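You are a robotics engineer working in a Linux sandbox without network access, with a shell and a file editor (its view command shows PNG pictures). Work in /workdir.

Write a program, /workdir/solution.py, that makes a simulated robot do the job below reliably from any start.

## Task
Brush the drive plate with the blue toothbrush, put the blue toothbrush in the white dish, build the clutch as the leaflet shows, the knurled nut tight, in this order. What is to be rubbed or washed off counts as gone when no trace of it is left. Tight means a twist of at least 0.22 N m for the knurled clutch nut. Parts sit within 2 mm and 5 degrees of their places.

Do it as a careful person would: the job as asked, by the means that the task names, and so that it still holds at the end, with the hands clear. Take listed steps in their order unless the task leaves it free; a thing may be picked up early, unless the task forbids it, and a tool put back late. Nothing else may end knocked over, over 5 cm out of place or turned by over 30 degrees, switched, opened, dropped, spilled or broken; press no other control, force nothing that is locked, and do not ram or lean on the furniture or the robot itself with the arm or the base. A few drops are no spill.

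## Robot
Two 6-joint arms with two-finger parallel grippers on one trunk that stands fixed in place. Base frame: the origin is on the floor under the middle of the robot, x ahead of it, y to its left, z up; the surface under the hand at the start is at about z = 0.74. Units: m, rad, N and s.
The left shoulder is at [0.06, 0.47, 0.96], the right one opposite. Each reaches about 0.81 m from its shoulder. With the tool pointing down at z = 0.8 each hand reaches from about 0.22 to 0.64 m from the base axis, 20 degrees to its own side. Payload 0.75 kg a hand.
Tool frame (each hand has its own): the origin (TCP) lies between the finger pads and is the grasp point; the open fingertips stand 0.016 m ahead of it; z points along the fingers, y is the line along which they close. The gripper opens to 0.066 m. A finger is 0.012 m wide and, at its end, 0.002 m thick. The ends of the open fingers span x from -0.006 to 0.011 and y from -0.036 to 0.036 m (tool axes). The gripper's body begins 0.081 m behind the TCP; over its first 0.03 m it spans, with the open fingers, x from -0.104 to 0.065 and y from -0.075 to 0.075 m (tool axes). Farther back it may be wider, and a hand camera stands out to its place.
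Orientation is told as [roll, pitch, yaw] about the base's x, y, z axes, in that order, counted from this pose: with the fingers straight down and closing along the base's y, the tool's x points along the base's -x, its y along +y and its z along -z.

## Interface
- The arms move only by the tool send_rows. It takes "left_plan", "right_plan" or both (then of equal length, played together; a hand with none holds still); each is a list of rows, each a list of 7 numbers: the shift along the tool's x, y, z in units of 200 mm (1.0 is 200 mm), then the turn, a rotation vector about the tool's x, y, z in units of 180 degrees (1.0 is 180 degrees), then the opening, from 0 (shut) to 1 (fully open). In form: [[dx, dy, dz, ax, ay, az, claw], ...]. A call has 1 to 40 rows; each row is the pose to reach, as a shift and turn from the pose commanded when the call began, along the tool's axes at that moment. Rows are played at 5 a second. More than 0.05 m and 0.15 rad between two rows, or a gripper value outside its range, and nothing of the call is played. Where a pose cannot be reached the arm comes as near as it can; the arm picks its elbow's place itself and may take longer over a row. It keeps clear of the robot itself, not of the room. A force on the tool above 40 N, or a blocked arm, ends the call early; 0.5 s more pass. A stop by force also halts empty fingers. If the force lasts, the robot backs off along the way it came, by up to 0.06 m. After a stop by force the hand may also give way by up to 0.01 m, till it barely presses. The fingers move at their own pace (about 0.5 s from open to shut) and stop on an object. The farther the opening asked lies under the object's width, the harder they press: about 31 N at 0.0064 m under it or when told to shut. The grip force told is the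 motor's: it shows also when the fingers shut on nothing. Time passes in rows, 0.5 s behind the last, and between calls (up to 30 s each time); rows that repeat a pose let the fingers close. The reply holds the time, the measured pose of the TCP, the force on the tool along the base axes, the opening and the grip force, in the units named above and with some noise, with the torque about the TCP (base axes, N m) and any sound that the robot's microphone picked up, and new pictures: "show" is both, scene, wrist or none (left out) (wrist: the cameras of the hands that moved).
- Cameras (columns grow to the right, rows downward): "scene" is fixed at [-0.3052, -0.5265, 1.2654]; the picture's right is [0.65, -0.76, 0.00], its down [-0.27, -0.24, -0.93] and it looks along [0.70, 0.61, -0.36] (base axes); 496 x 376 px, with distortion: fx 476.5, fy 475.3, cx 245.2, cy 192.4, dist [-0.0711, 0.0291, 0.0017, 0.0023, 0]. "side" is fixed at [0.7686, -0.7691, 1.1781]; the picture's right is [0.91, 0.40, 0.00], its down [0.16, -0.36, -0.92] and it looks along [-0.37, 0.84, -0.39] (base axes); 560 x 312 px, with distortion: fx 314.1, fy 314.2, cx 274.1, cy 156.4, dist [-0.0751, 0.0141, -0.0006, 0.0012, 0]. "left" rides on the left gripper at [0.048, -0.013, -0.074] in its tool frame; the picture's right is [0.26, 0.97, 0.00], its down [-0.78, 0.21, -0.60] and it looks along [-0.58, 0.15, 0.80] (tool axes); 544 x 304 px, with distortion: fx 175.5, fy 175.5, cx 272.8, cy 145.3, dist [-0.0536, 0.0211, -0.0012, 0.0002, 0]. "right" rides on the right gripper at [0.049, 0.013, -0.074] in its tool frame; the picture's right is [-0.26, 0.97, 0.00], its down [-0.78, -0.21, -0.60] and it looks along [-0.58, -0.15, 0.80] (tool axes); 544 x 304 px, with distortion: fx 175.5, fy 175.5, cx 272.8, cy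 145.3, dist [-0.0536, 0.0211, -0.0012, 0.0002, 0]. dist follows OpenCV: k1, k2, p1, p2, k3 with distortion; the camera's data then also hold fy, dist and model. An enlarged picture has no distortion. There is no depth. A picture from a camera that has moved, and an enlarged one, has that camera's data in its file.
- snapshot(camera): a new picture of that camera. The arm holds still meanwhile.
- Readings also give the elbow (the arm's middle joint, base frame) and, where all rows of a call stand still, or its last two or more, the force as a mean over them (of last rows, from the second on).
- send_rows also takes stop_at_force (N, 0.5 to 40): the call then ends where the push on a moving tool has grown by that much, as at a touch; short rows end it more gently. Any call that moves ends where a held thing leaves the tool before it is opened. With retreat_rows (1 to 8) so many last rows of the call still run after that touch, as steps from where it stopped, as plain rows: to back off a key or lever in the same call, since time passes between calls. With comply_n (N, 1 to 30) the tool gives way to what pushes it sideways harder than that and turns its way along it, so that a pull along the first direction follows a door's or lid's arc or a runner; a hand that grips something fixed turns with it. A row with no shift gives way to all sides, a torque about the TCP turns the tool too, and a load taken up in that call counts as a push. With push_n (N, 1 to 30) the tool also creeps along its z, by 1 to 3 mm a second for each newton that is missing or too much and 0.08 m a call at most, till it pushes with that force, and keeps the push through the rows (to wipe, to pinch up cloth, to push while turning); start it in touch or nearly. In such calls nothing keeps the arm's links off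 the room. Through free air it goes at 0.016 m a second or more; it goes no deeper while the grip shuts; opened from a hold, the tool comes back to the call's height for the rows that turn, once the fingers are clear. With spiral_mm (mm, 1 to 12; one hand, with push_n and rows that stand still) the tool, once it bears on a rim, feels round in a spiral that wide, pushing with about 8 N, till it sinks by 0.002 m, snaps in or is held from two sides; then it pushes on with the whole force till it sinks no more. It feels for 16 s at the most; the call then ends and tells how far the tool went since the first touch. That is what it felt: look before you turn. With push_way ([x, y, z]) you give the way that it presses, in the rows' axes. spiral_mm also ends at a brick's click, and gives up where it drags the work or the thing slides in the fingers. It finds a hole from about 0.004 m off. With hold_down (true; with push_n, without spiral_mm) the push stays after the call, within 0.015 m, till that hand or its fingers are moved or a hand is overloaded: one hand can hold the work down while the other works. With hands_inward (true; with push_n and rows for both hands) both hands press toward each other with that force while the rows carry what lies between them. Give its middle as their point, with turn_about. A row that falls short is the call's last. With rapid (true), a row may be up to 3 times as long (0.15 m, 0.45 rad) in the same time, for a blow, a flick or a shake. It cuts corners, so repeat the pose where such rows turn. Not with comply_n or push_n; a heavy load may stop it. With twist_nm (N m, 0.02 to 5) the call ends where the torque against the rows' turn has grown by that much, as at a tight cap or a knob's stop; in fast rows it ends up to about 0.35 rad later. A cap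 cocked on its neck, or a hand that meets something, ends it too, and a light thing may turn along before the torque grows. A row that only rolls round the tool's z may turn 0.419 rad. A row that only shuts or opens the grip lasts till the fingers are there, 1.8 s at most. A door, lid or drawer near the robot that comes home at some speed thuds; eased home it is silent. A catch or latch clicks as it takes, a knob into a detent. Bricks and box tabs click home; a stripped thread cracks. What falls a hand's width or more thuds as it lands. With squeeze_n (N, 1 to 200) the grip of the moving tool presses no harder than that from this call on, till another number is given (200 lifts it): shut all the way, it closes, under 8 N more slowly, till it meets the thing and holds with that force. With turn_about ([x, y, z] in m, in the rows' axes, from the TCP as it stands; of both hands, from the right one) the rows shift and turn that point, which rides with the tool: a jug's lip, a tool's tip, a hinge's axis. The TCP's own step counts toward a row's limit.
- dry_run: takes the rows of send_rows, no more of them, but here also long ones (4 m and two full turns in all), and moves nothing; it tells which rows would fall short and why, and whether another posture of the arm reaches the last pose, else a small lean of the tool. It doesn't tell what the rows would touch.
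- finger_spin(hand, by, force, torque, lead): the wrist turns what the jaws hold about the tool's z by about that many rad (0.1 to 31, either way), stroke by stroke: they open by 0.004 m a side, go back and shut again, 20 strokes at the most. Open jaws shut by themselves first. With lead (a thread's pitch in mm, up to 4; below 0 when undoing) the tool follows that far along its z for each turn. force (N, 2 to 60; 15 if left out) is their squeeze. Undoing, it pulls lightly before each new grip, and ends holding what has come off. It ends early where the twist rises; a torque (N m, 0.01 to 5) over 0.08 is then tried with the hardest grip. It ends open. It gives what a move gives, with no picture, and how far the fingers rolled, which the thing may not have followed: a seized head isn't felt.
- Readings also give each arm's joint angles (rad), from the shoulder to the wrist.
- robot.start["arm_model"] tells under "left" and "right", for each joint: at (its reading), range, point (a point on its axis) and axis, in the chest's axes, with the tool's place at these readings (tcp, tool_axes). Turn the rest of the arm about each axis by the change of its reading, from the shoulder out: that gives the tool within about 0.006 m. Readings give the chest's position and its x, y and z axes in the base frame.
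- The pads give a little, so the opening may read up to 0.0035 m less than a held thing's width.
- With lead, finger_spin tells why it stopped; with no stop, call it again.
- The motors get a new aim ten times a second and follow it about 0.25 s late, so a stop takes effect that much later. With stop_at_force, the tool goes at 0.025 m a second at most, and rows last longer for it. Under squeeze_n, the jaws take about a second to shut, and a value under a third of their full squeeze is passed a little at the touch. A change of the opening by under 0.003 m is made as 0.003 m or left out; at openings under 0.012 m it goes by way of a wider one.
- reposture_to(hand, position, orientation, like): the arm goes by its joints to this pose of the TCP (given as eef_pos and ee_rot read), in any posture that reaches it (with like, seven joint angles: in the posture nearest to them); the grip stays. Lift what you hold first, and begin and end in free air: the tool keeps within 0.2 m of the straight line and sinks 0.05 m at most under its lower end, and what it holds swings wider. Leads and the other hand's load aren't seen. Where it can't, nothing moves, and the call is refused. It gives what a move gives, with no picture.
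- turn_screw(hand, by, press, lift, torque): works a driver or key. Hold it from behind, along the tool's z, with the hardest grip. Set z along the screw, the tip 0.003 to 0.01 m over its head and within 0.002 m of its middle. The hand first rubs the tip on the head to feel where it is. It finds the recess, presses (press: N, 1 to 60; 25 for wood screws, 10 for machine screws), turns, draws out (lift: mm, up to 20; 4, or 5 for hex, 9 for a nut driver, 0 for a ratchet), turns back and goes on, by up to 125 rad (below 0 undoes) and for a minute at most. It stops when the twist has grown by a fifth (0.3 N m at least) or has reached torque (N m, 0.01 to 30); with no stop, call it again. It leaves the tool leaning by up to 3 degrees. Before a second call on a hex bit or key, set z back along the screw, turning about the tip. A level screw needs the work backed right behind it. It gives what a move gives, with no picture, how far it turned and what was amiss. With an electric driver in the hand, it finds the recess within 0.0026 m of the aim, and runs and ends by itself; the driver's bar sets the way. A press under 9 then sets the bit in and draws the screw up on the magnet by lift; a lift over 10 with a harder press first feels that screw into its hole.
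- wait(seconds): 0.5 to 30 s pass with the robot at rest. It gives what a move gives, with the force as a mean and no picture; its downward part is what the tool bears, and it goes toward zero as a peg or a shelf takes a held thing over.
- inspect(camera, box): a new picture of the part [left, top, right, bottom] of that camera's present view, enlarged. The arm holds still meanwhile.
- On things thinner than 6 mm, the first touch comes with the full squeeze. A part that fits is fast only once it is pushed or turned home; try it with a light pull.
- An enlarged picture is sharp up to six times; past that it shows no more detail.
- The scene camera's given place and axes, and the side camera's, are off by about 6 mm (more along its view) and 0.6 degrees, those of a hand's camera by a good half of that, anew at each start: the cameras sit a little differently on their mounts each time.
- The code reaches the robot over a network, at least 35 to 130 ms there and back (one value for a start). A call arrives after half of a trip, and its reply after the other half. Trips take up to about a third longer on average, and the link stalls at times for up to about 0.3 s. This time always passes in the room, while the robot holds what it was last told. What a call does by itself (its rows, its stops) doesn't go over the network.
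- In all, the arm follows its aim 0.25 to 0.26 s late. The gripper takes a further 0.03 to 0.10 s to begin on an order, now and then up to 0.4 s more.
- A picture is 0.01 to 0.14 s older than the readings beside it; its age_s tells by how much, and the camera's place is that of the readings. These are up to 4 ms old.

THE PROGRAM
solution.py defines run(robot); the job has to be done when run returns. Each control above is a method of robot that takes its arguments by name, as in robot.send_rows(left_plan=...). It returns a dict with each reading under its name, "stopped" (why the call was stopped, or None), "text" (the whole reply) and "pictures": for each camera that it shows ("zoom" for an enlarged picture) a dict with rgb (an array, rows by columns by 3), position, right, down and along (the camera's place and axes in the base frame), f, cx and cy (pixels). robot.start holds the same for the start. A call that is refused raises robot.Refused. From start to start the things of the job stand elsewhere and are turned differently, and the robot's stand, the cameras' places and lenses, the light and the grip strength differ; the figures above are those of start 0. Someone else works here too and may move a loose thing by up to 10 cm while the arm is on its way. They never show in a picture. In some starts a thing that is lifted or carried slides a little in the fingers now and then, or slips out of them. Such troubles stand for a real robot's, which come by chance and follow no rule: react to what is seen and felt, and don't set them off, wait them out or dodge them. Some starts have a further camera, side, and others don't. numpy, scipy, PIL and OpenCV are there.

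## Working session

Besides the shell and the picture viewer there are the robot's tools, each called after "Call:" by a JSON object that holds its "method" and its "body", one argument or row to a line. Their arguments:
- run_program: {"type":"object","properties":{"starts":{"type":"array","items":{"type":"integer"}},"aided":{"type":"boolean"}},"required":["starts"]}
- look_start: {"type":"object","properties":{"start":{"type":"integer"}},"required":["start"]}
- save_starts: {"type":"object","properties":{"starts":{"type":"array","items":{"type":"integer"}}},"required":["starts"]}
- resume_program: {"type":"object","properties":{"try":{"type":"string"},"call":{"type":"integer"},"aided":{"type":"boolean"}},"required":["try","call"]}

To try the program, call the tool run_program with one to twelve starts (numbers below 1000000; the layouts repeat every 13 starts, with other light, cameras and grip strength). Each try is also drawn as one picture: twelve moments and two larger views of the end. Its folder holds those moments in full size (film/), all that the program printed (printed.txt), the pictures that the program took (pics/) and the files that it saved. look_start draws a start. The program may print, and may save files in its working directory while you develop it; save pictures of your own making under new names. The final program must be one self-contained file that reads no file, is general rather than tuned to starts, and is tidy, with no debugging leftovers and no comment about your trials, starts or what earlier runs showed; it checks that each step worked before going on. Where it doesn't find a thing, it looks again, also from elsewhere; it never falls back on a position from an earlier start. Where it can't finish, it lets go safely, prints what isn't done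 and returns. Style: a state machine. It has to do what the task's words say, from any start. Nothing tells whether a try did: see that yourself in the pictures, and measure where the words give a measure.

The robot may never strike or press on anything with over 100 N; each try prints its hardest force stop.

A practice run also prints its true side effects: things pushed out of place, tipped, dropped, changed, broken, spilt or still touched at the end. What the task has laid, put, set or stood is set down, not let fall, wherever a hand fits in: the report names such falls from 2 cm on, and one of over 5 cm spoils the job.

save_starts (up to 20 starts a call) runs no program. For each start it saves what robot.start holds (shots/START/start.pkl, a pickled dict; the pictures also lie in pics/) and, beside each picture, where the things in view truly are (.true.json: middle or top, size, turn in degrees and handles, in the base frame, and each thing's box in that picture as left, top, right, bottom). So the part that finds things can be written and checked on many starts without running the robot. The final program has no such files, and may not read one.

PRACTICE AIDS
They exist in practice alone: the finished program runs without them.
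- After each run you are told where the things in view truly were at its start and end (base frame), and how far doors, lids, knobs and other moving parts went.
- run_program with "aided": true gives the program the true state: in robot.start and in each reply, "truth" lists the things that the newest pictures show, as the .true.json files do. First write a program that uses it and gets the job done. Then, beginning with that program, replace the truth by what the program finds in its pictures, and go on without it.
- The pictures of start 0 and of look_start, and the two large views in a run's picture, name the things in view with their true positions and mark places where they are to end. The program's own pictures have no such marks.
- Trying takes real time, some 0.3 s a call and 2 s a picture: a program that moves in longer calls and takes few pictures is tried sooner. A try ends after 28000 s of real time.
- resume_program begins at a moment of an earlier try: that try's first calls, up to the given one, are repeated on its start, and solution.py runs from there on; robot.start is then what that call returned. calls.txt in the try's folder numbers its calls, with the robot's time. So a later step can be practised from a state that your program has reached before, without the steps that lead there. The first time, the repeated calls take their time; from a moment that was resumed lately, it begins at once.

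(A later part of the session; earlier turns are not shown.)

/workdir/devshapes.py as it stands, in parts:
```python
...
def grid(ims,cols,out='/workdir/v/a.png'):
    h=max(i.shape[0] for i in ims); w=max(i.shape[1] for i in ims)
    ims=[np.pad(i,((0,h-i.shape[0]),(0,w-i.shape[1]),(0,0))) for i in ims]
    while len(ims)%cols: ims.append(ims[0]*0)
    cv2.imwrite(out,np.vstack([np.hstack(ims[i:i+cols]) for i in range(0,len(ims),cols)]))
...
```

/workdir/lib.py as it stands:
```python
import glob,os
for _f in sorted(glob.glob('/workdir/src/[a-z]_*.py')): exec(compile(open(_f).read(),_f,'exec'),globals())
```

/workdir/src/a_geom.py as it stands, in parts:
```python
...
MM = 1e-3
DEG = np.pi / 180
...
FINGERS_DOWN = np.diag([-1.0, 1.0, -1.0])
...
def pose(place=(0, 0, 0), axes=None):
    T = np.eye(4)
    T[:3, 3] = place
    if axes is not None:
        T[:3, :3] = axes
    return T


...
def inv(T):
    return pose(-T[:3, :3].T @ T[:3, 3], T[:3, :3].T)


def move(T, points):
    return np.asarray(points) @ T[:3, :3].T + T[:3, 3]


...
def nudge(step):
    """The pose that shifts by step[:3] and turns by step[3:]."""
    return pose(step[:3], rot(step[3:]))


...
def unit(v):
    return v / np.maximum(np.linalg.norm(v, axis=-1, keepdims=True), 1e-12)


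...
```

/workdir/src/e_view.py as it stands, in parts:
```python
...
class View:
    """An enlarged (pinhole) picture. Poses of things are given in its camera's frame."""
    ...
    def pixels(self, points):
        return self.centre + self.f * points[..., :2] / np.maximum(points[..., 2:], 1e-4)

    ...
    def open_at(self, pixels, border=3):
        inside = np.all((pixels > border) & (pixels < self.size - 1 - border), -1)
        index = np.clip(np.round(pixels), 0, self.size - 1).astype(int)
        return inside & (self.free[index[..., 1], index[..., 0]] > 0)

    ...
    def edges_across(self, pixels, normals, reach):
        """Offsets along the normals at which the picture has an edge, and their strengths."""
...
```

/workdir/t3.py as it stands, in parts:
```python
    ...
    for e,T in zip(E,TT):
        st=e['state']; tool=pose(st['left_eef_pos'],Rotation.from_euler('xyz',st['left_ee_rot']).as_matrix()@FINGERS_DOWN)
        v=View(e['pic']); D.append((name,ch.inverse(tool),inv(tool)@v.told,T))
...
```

View /workdir/v/a.png

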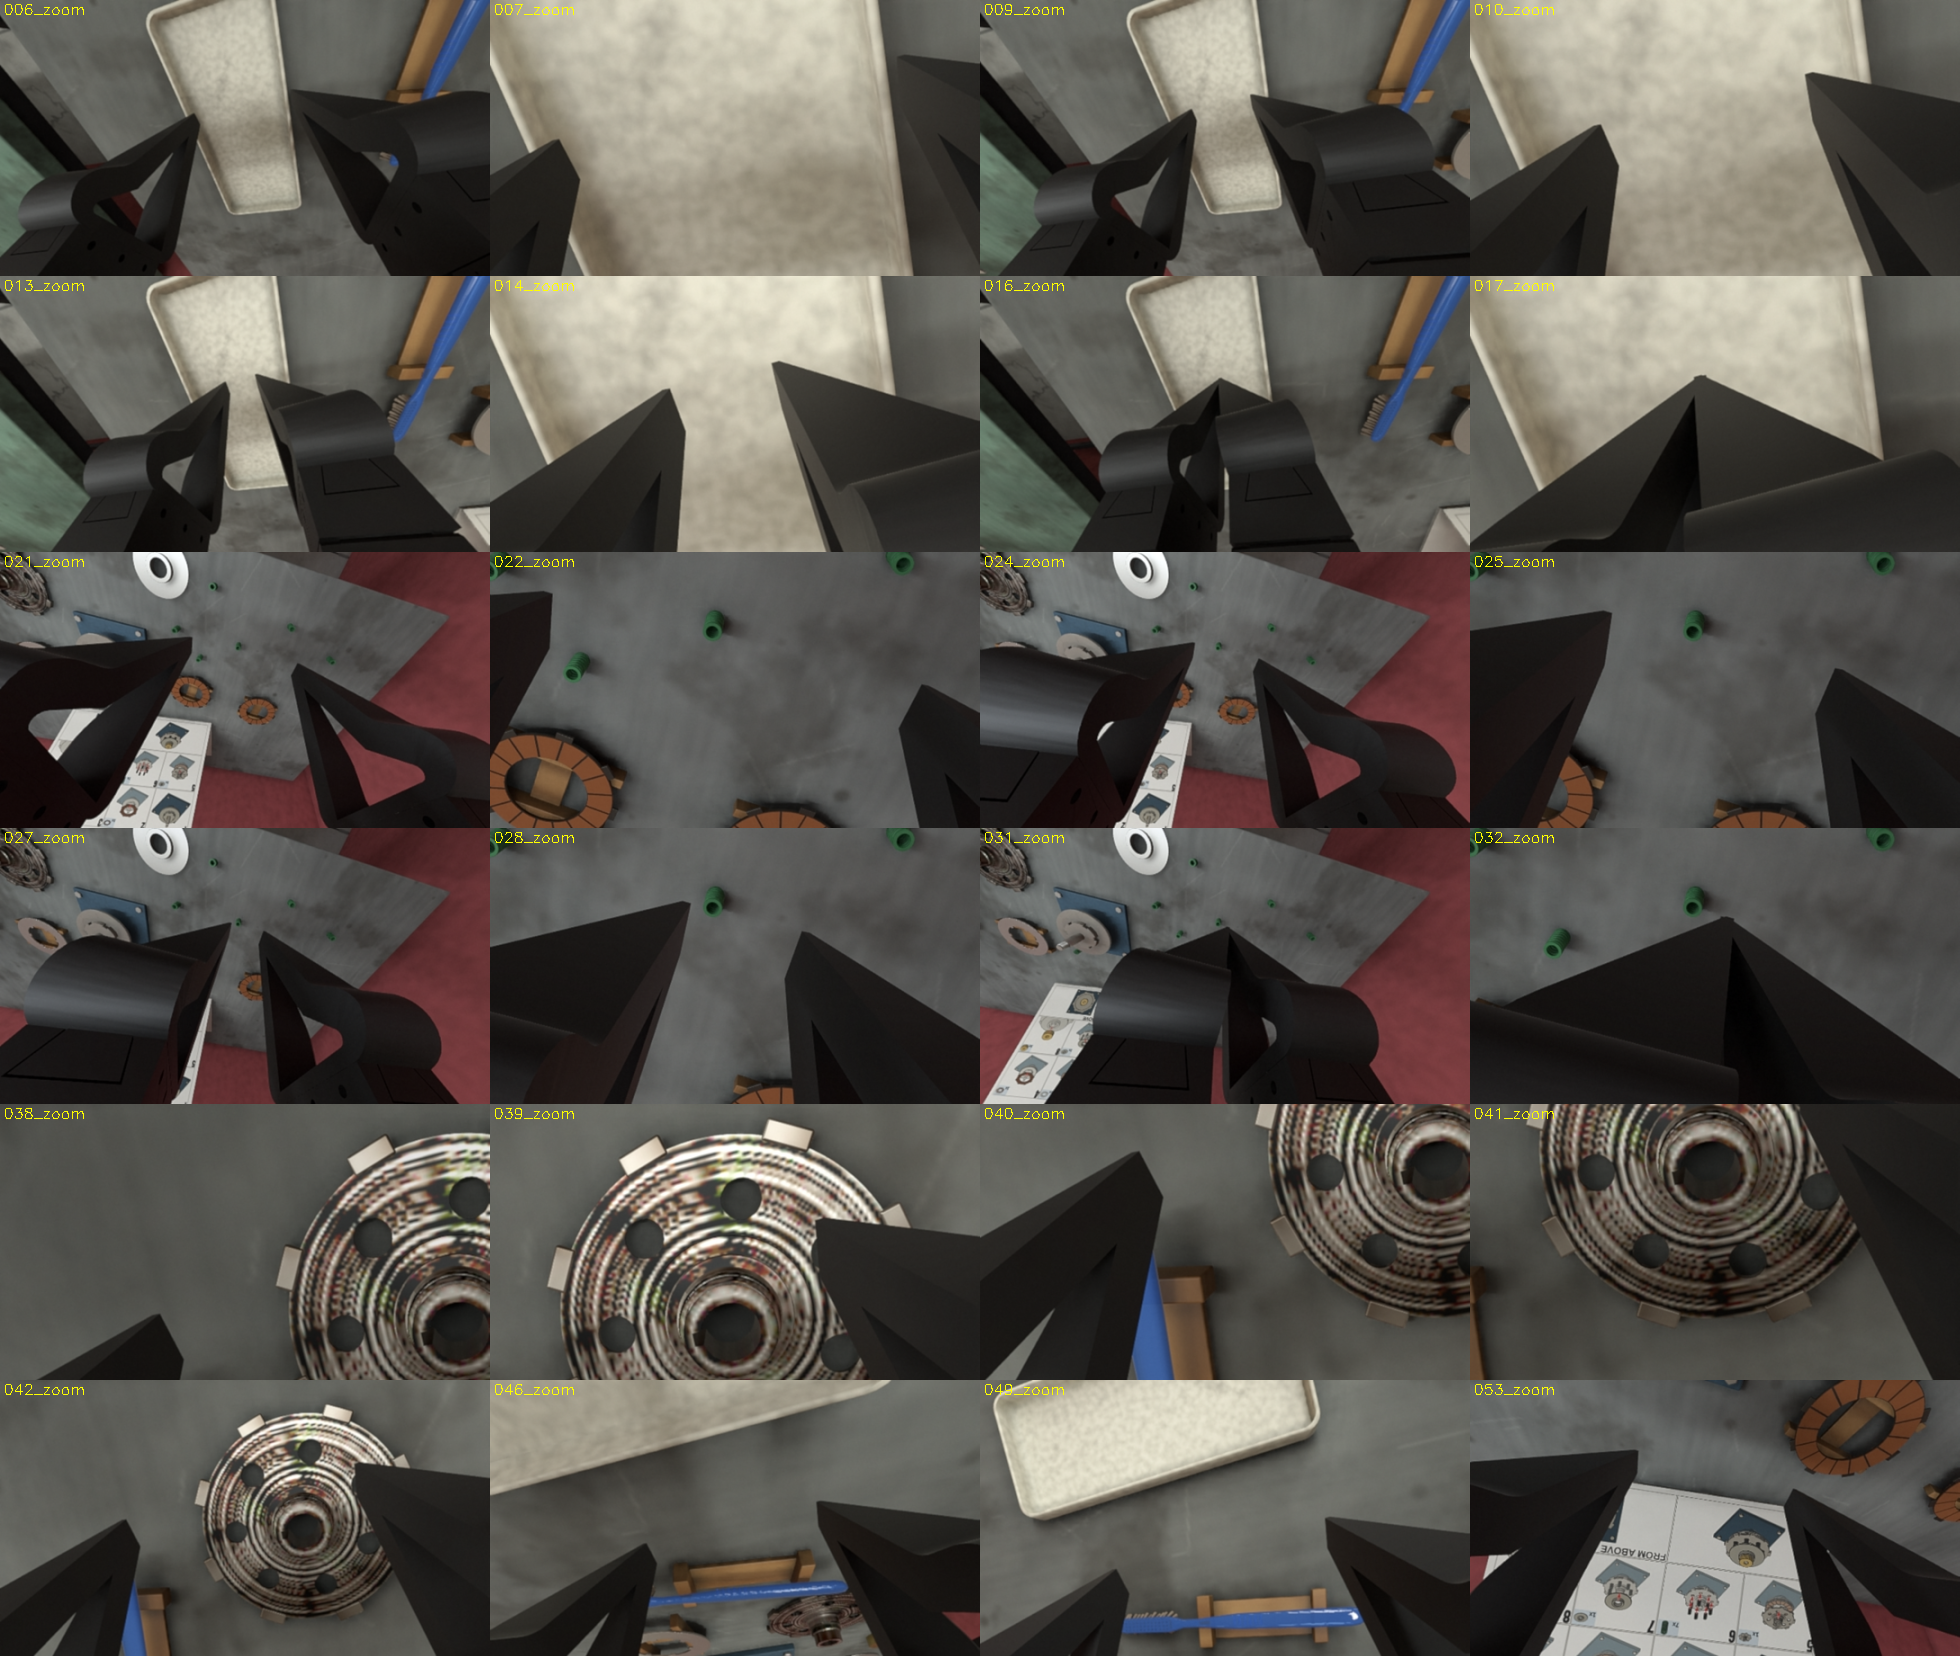

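```bash
cd /workdir; cat > t4.py <<'EOF'
from devshapes import *
import pickle
from scipy.optimize import least_squares
L=pickle.load(open('runs/007_start2/log.pkl','rb'))
def verts(p,w,sg):
    x0,x1,yi,yo,zt,xa,xb,ya,yb,ya2,yb2=p; zb=-24
    V=np.array([[x0,yi,zt],[x1,yi,zt],[x1,yo,zt],[x0,yo,zt],[xa,ya2,zb],[xb,ya,zb],[xb,yb,zb],[xa,yb2,zb]],float)
    V[:,1]=(V[:,1]+w/2)*sg; return V*MM
def samples(v,C,V):
    px=v.pixels(move(C,V)); hull=cv2.convexHull(px.astype(np.float32),returnPoints=False).ravel(); out=[]
    for a,b in zip(hull,np.roll(hull,-1)):
        if a>=4 and b>=4: continue
        n=int(max(2,np.linalg.norm(px[a]-px[b])/6)); 
        for t in (np.arange(n)+.5)/n: out.append((a,b,t))
    return out
ims=[]
for hand in('right','left'):
    E=[e for e in L if e['cam']==hand and e['tag'] in('fing','tip')]; vs=[View(e['pic']) for e in E]; W=[e['state'][hand+'_width']*1e3 for e in E]
    st=E[0]['state']; tool=pose(st[hand+'_eef_pos'],Rotation.from_euler('xyz',st[hand+'_ee_rot']).as_matrix()@FINGERS_DOWN); M=inv(tool)@vs[0].told
    print(hand,W[::2]); print(M.round(4))
    x=np.r_[-3,8,0,1.2,16,-17,22,5,19,5,19,np.zeros(4)]; x0=x.copy()
    for width in (10,8,6,4,3,2,1.5,1,1):
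        def cam(x): return inv(M@nudge(np.r_[0,0,0,0,0,0]))@nudge(np.r_[0,x[11]*MM,0,x[12:15]*DEG])
        obs=[]
        for v,w in zip(vs,W):
            if w<5: continue
            for sg in(1,-1):
                V=verts(x[:11],w,sg); S=np.array(samples(v,cam(x),V)); a,b,t=S[:,0].astype(int),S[:,1].astype(int),S[:,2:]
                P=v.pixels(move(cam(x),V[a]*(1-t)+V[b]*t)); d=v.pixels(move(cam(x),V)); nr=unit(d[b]-d[a])[:,::-1]*[1,-1]; ok=v.open_at(P)&(P[:,1]<v.centre[1]+v.f*0.25)
                if ok.sum()==0: continue
                off,s=v.edges_across(P[ok],nr[ok],np.ceil(2.5*width)); bb=s**3*np.exp(-.5*(off/width)**2); tot=bb.sum(1); tg=(bb*off).sum(1)/(tot+1e-9)
                obs.append((v,w,sg,a[ok],b[ok],t[ok],P[ok]+nr[ok]*tg[:,None],nr[ok],tot/(tot+.1)))
        def f(x):
            r=[]
            for v,w,sg,a,b,t,Q,nr,wt in obs:
                V=verts(x[:11],w,sg); r.append(np.sum((v.pixels(move(cam(x),V[a]*(1-t)+V[b]*t))-Q)*nr,1)*wt)
            return np.r_[np.concatenate(r),(x[:12]-x0[:12])/3,x[12:]/.3]
        r=least_squares(f,x,loss='soft_l1',f_scale=width/2); x=r.x
    print('x0,x1,yi,yo,zt,xa,xb,ya,yb,ya2,yb2 | dy rot',x.round(2),'rms',np.median(np.abs(r.fun)))
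    for v,w in list(zip(vs,W))[0:4:1]:
        im=v.rgb[:,:,::-1].copy()
        for sg in(1,-1):
            px=v.pixels(move(cam(x),verts(x[:11],w,sg))); cv2.polylines(im,[np.round(cv2.convexHull(px.astype(np.float32))*16).astype(int)],True,(0,255,255),1,cv2.LINE_AA,4)
        ims.append(im)
grid(ims,4)
EOF
python3 t4.py
```

```text
right [65.9, 40.0, 20.0, 0.0]
[[-2.556e-01 -7.762e-01 -5.763e-01  4.760e-02]
 [ 9.668e-01 -2.054e-01 -1.521e-01  1.290e-02]
 [-3.000e-04 -5.960e-01  8.030e-01 -7.420e-02]
 [ 0.000e+00  0.000e+00  0.000e+00  1.000e+00]]
x0,x1,yi,yo,zt,xa,xb,ya,yb,ya2,yb2 | dy rot [  0.77   9.07  -1.18   0.5    9.66 -25.99  10.84   4.41  27.77   7.77
  19.    -1.09  -5.95   0.06  -2.18] rms 0.30716043949989463
left [65.9, 40.0, 20.0, 0.0]
[[ 0.2549 -0.7757 -0.5773  0.0485]
 [ 0.967   0.2035  0.1535 -0.0125]
 [-0.0016 -0.5974  0.8019 -0.0737]
 [ 0.      0.      0.      1.    ]]
x0,x1,yi,yo,zt,xa,xb,ya,yb,ya2,yb2 | dy rot [ -0.1    9.87  -0.1    1.57  13.48 -13.12  17.41   5.    18.35   3.54
  19.    -0.65   0.28  -0.03   0.18] rms 0.11618481525456648
```

View /workdir/v/a.png

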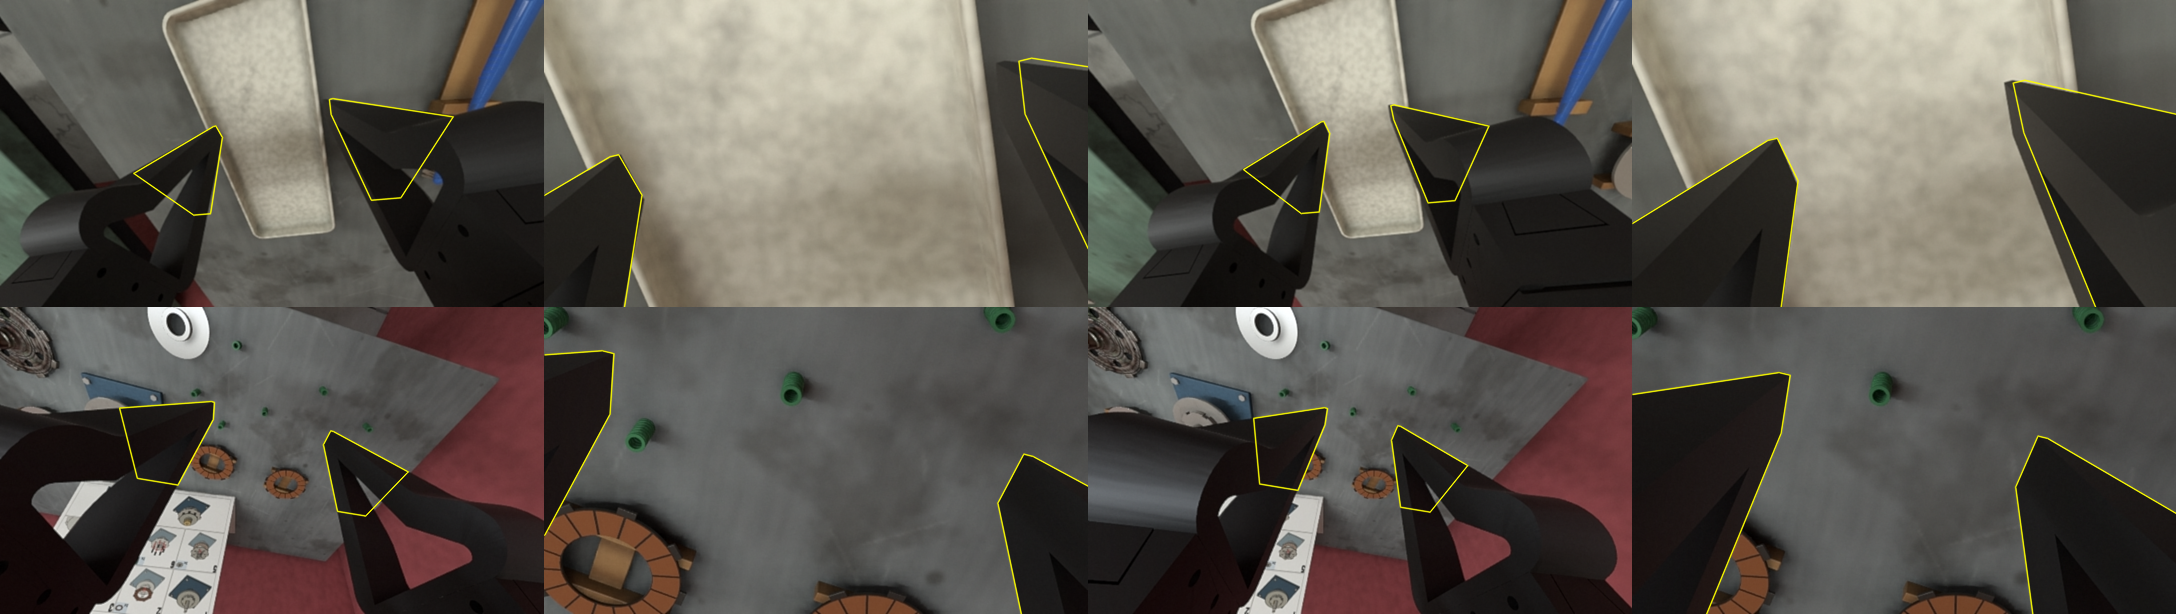

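```bash
cd /workdir; ls; wc -l src/*.py *.py
```

```text
base0.py
bundle.py
devshapes.py
fit1.pkl
fit2.pkl
fit3.pkl
lib.py
mont.py
ortho.py
pics
runs
shots
solution.py
src
start0
t1.py
t2.py
t3.py
t4.py
v
   77 src/a_geom.py
   50 src/b_kin.py
   77 src/c_shape.py
  147 src/e_view.py
   36 base0.py
   37 bundle.py
   70 devshapes.py
    2 lib.py
   14 mont.py
   16 ortho.py
  184 solution.py
   22 t1.py
   21 t2.py
   28 t3.py
   45 t4.py
  826 total
```

```bash
cd /workdir; cat src/a_geom.py src/b_kin.py src/c_shape.py
```

```text
import cv2
import numpy as np
from scipy.spatial.transform import Rotation

MM = 1e-3
DEG = np.pi / 180
UP = np.array([0.0, 0.0, 1.0])
FINGERS_DOWN = np.diag([-1.0, 1.0, -1.0])


# ----------------------------------------------------------------------------- poses

def rot(vector):
    return cv2.Rodrigues(np.asarray(vector, float))[0]


def rotvec(matrix):
    return Rotation.from_matrix(matrix[:3, :3]).as_rotvec()


def pose(place=(0, 0, 0), axes=None):
    T = np.eye(4)
    T[:3, 3] = place
    if axes is not None:
        T[:3, :3] = axes
    return T


def flat(x, y, z, yaw=0.0):
    return pose((x, y, z), rot(UP * yaw))


def inv(T):
    return pose(-T[:3, :3].T @ T[:3, 3], T[:3, :3].T)


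def move(T, points):
    return np.asarray(points) @ T[:3, :3].T + T[:3, 3]


def shifted(T, shift):
    return pose(T[:3, 3] + shift, T[:3, :3])


def nudge(step):
    """The pose that shifts by step[:3] and turns by step[3:]."""
    return pose(step[:3], rot(step[3:]))


def step_of(T):
    return np.r_[T[:3, 3], rotvec(T)]


def yaw_of(T):
    return np.arctan2(T[1, 0], T[0, 0])


def tilt_of(T):
    return np.arccos(np.clip(abs(T[2, 2]), 0, 1))


def wrap(angle, period=2 * np.pi):
    return (angle + period / 2) % period - period / 2


def unit(v):
    return v / np.maximum(np.linalg.norm(v, axis=-1, keepdims=True), 1e-12)


def polar(radius, angle, z=0.0):
    radius, angle, z = np.broadcast_arrays(radius, angle, z)
    return np.stack([radius * np.cos(angle), radius * np.sin(angle), z], -1)


def length(v):
    return float(np.linalg.norm(v))


# ----------------------------------------------------------------------------- kinematics

class Chain:
    """The joints of one arm, from the model that the robot gives of itself."""

    JOINTS = [0, 1, 3, 4, 5, 6]

    def __init__(self, model, chest):
        at = np.array(model["at"])[self.JOINTS]
        self.limits = np.array(model["range"])[self.JOINTS]
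        self.axes = unit(np.array(model["axis"])[self.JOINTS])
        self.points = np.array(model["point"])[self.JOINTS] + chest
        self.tool = pose(np.array(model["tcp"]) + chest,
                         Rotation.from_matrix(np.array(model["tool_axes"]).T).as_matrix())
        self.tool, self.points, self.axes = self.forward(-at)
        self.shoulder = self.points[1]
        self.upper = self.points[2] - self.shoulder
        self.fore = length(self.points[4] - self.points[2])
        self.hand = length(self.tool[:3, 3] - self.points[4])

    def forward(self, q):
        """The tool's pose, and a point on and the axis of each joint."""
        T, points, axes = np.eye(4), [], []
        for angle, point, axis in zip(q, self.points, self.axes):
            points.append(move(T, point))
            axes.append(T[:3, :3] @ axis)
            R = rot(axis * angle)
            T = T @ pose(point - R @ point, R)
        return T @ self.tool, np.array(points), np.array(axes)

    def stretch(self, T):
        """The wrist's distance from the shoulder."""
        return length(T[:3, 3] - self.hand * T[:3, 2] - self.shoulder)

    def inverse(self, T):
        """The joint angles for a pose, with the elbow up and the wrist bent down."""
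        w = T[:3, 3] - self.hand * T[:3, 2] - self.shoulder
        a, b, d = length(self.upper), self.fore, length(w)
        bend = np.arccos(np.clip((d * d - a * a - b * b) / (2 * a * b), -1, 1))
        lean = np.arctan2(self.upper[0], self.upper[2])
        aim = np.arctan2(np.hypot(w[0], w[1]), w[2])
        swing = np.arctan2(w[1], w[0])
        pitch = aim - np.arctan2(b * np.sin(bend), a + b * np.cos(bend)) - lean
        forearm = rot(UP * swing) @ rot([0, pitch + bend + lean, 0])
        M = forearm.T @ T[:3, :3] @ self.tool[:3, :3].T
        q = np.array([swing, pitch, bend + lean, np.arctan2(M[1, 2], M[0, 2]),
                      np.arccos(np.clip(M[2, 2], -1, 1)), np.arctan2(M[2, 1], -M[2, 0])])
        return q * np.sign(self.axes[np.arange(6), [2, 1, 1, 2, 1, 2]])


# ----------------------------------------------------------------------------- shapes

class Shape:
    """The edges and the solid bulk of a part. It is built in mm and used in m."""

    def __init__(self, period=0.0):
        self.period = period            # turn after which it looks the same; 0 if round
        self.rows = np.zeros((0, 10))   # point, tangent, side it is seen from, weight
        self.walls = []                 # radius, bottom, top: outlines that follow the eye
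        self.solids = []                # bore, radius, bottom, top

    def add(self, points, tangents, side=(0, 0, 0), weight=1.0):
        points = np.asarray(points, float) * MM
        columns = [np.broadcast_to(c, points.shape) for c in (points, tangents, side)]
        self.rows = np.r_[self.rows, np.c_[np.hstack(columns), np.full(len(points), weight)]]

    def ring(self, radius, z, count, side=0, centre=(0, 0, 0), gaps=None, weight=1.0):
        """A circle. side: +1 if seen only from outside, -1 if only from across its middle.
        gaps: (number, first angle, width) of the stretches left out."""
        angle = (np.arange(count) + 0.5) * 2 * np.pi / count
        if gaps:
            angle = angle[np.abs(wrap(angle - gaps[1], 2 * np.pi / gaps[0])) * radius > gaps[2] / 2]
        self.add(polar(radius, angle, z) + centre, polar(1, angle + np.pi / 2),
                 side * polar(1, angle), weight)

    def line(self, start, end, count, side=(0, 0, 0), turns=(0.0,), weight=1.0):
        start, end = np.array(start, float), np.array(end, float)
        points = start + np.outer((np.arange(count) + 0.5) / count, end - start)
        for turn in turns:
            R = rot(UP * turn)
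            self.add(points @ R.T, R @ unit(end - start), R @ np.array(side, float), weight)

    def body(self, bore, radius, bottom, top, wall=0):
        self.solids.append(np.array([bore, radius, bottom, top]) * MM)
        if wall:
            self.walls.append((radius * MM, bottom * MM, top * MM, wall))

    def edges(self, eye):
        """Points, tangents and weights of the edges, and which of them show to an eye."""
        rows = [self.rows]
        for radius, bottom, top, count in self.walls:
            across = np.arccos(min(1.0, radius / max(length(eye[:2]), 1e-6)))
            steep = across < 0.3
            for sign in (-1, 1):
                z = bottom + (top - bottom) * (np.arange(count) + 0.5) / count
                wall = np.zeros((count, 10))
                wall[:, :3] = polar(radius, np.arctan2(eye[1], eye[0]) + sign * across, z)
                wall[:, 5], wall[:, 9] = 1.0, 0.0 if steep else 1.0
                rows.append(wall)
        rows = np.vstack(rows)
        points = rows[:, :3]
        shown = (np.sum((eye - points) * rows[:, 6:9], 1) >= 0) & ~self.hides(points, eye)
        return points, rows[:, 3:6], rows[:, 9] * shown

    def hides(self, points, eye, grown=-0.25 * MM):
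        """Whether the bulk stands between each point and the eye."""
        ray = eye - points
        ray[:, 2] = np.where(np.abs(ray[:, 2]) < 1e-9, 1e-9, ray[:, 2])
        nearest = -np.sum(points[:, :2] * ray[:, :2], 1) / (np.sum(ray[:, :2] ** 2, 1) + 1e-12)
        hidden = np.zeros(len(points), bool)

        def radius_at(t):
            return np.linalg.norm(points[:, :2] + t[:, None] * ray[:, :2], axis=1)

        for bore, radius, bottom, top in self.solids:
            a = (bottom - grown - points[:, 2]) / ray[:, 2]
            b = (top + grown - points[:, 2]) / ray[:, 2]
            enter, leave = np.maximum(np.minimum(a, b), 0), np.minimum(np.maximum(a, b), 1)
            hidden |= ((enter < leave) & (radius_at(np.clip(nearest, enter, leave)) < radius + grown)
                       & (np.maximum(radius_at(enter), radius_at(leave)) > bore - grown))
        return hidden


def spokes(count, first=0.0):
    return first + np.arange(count) * 2 * np.pi / count
```

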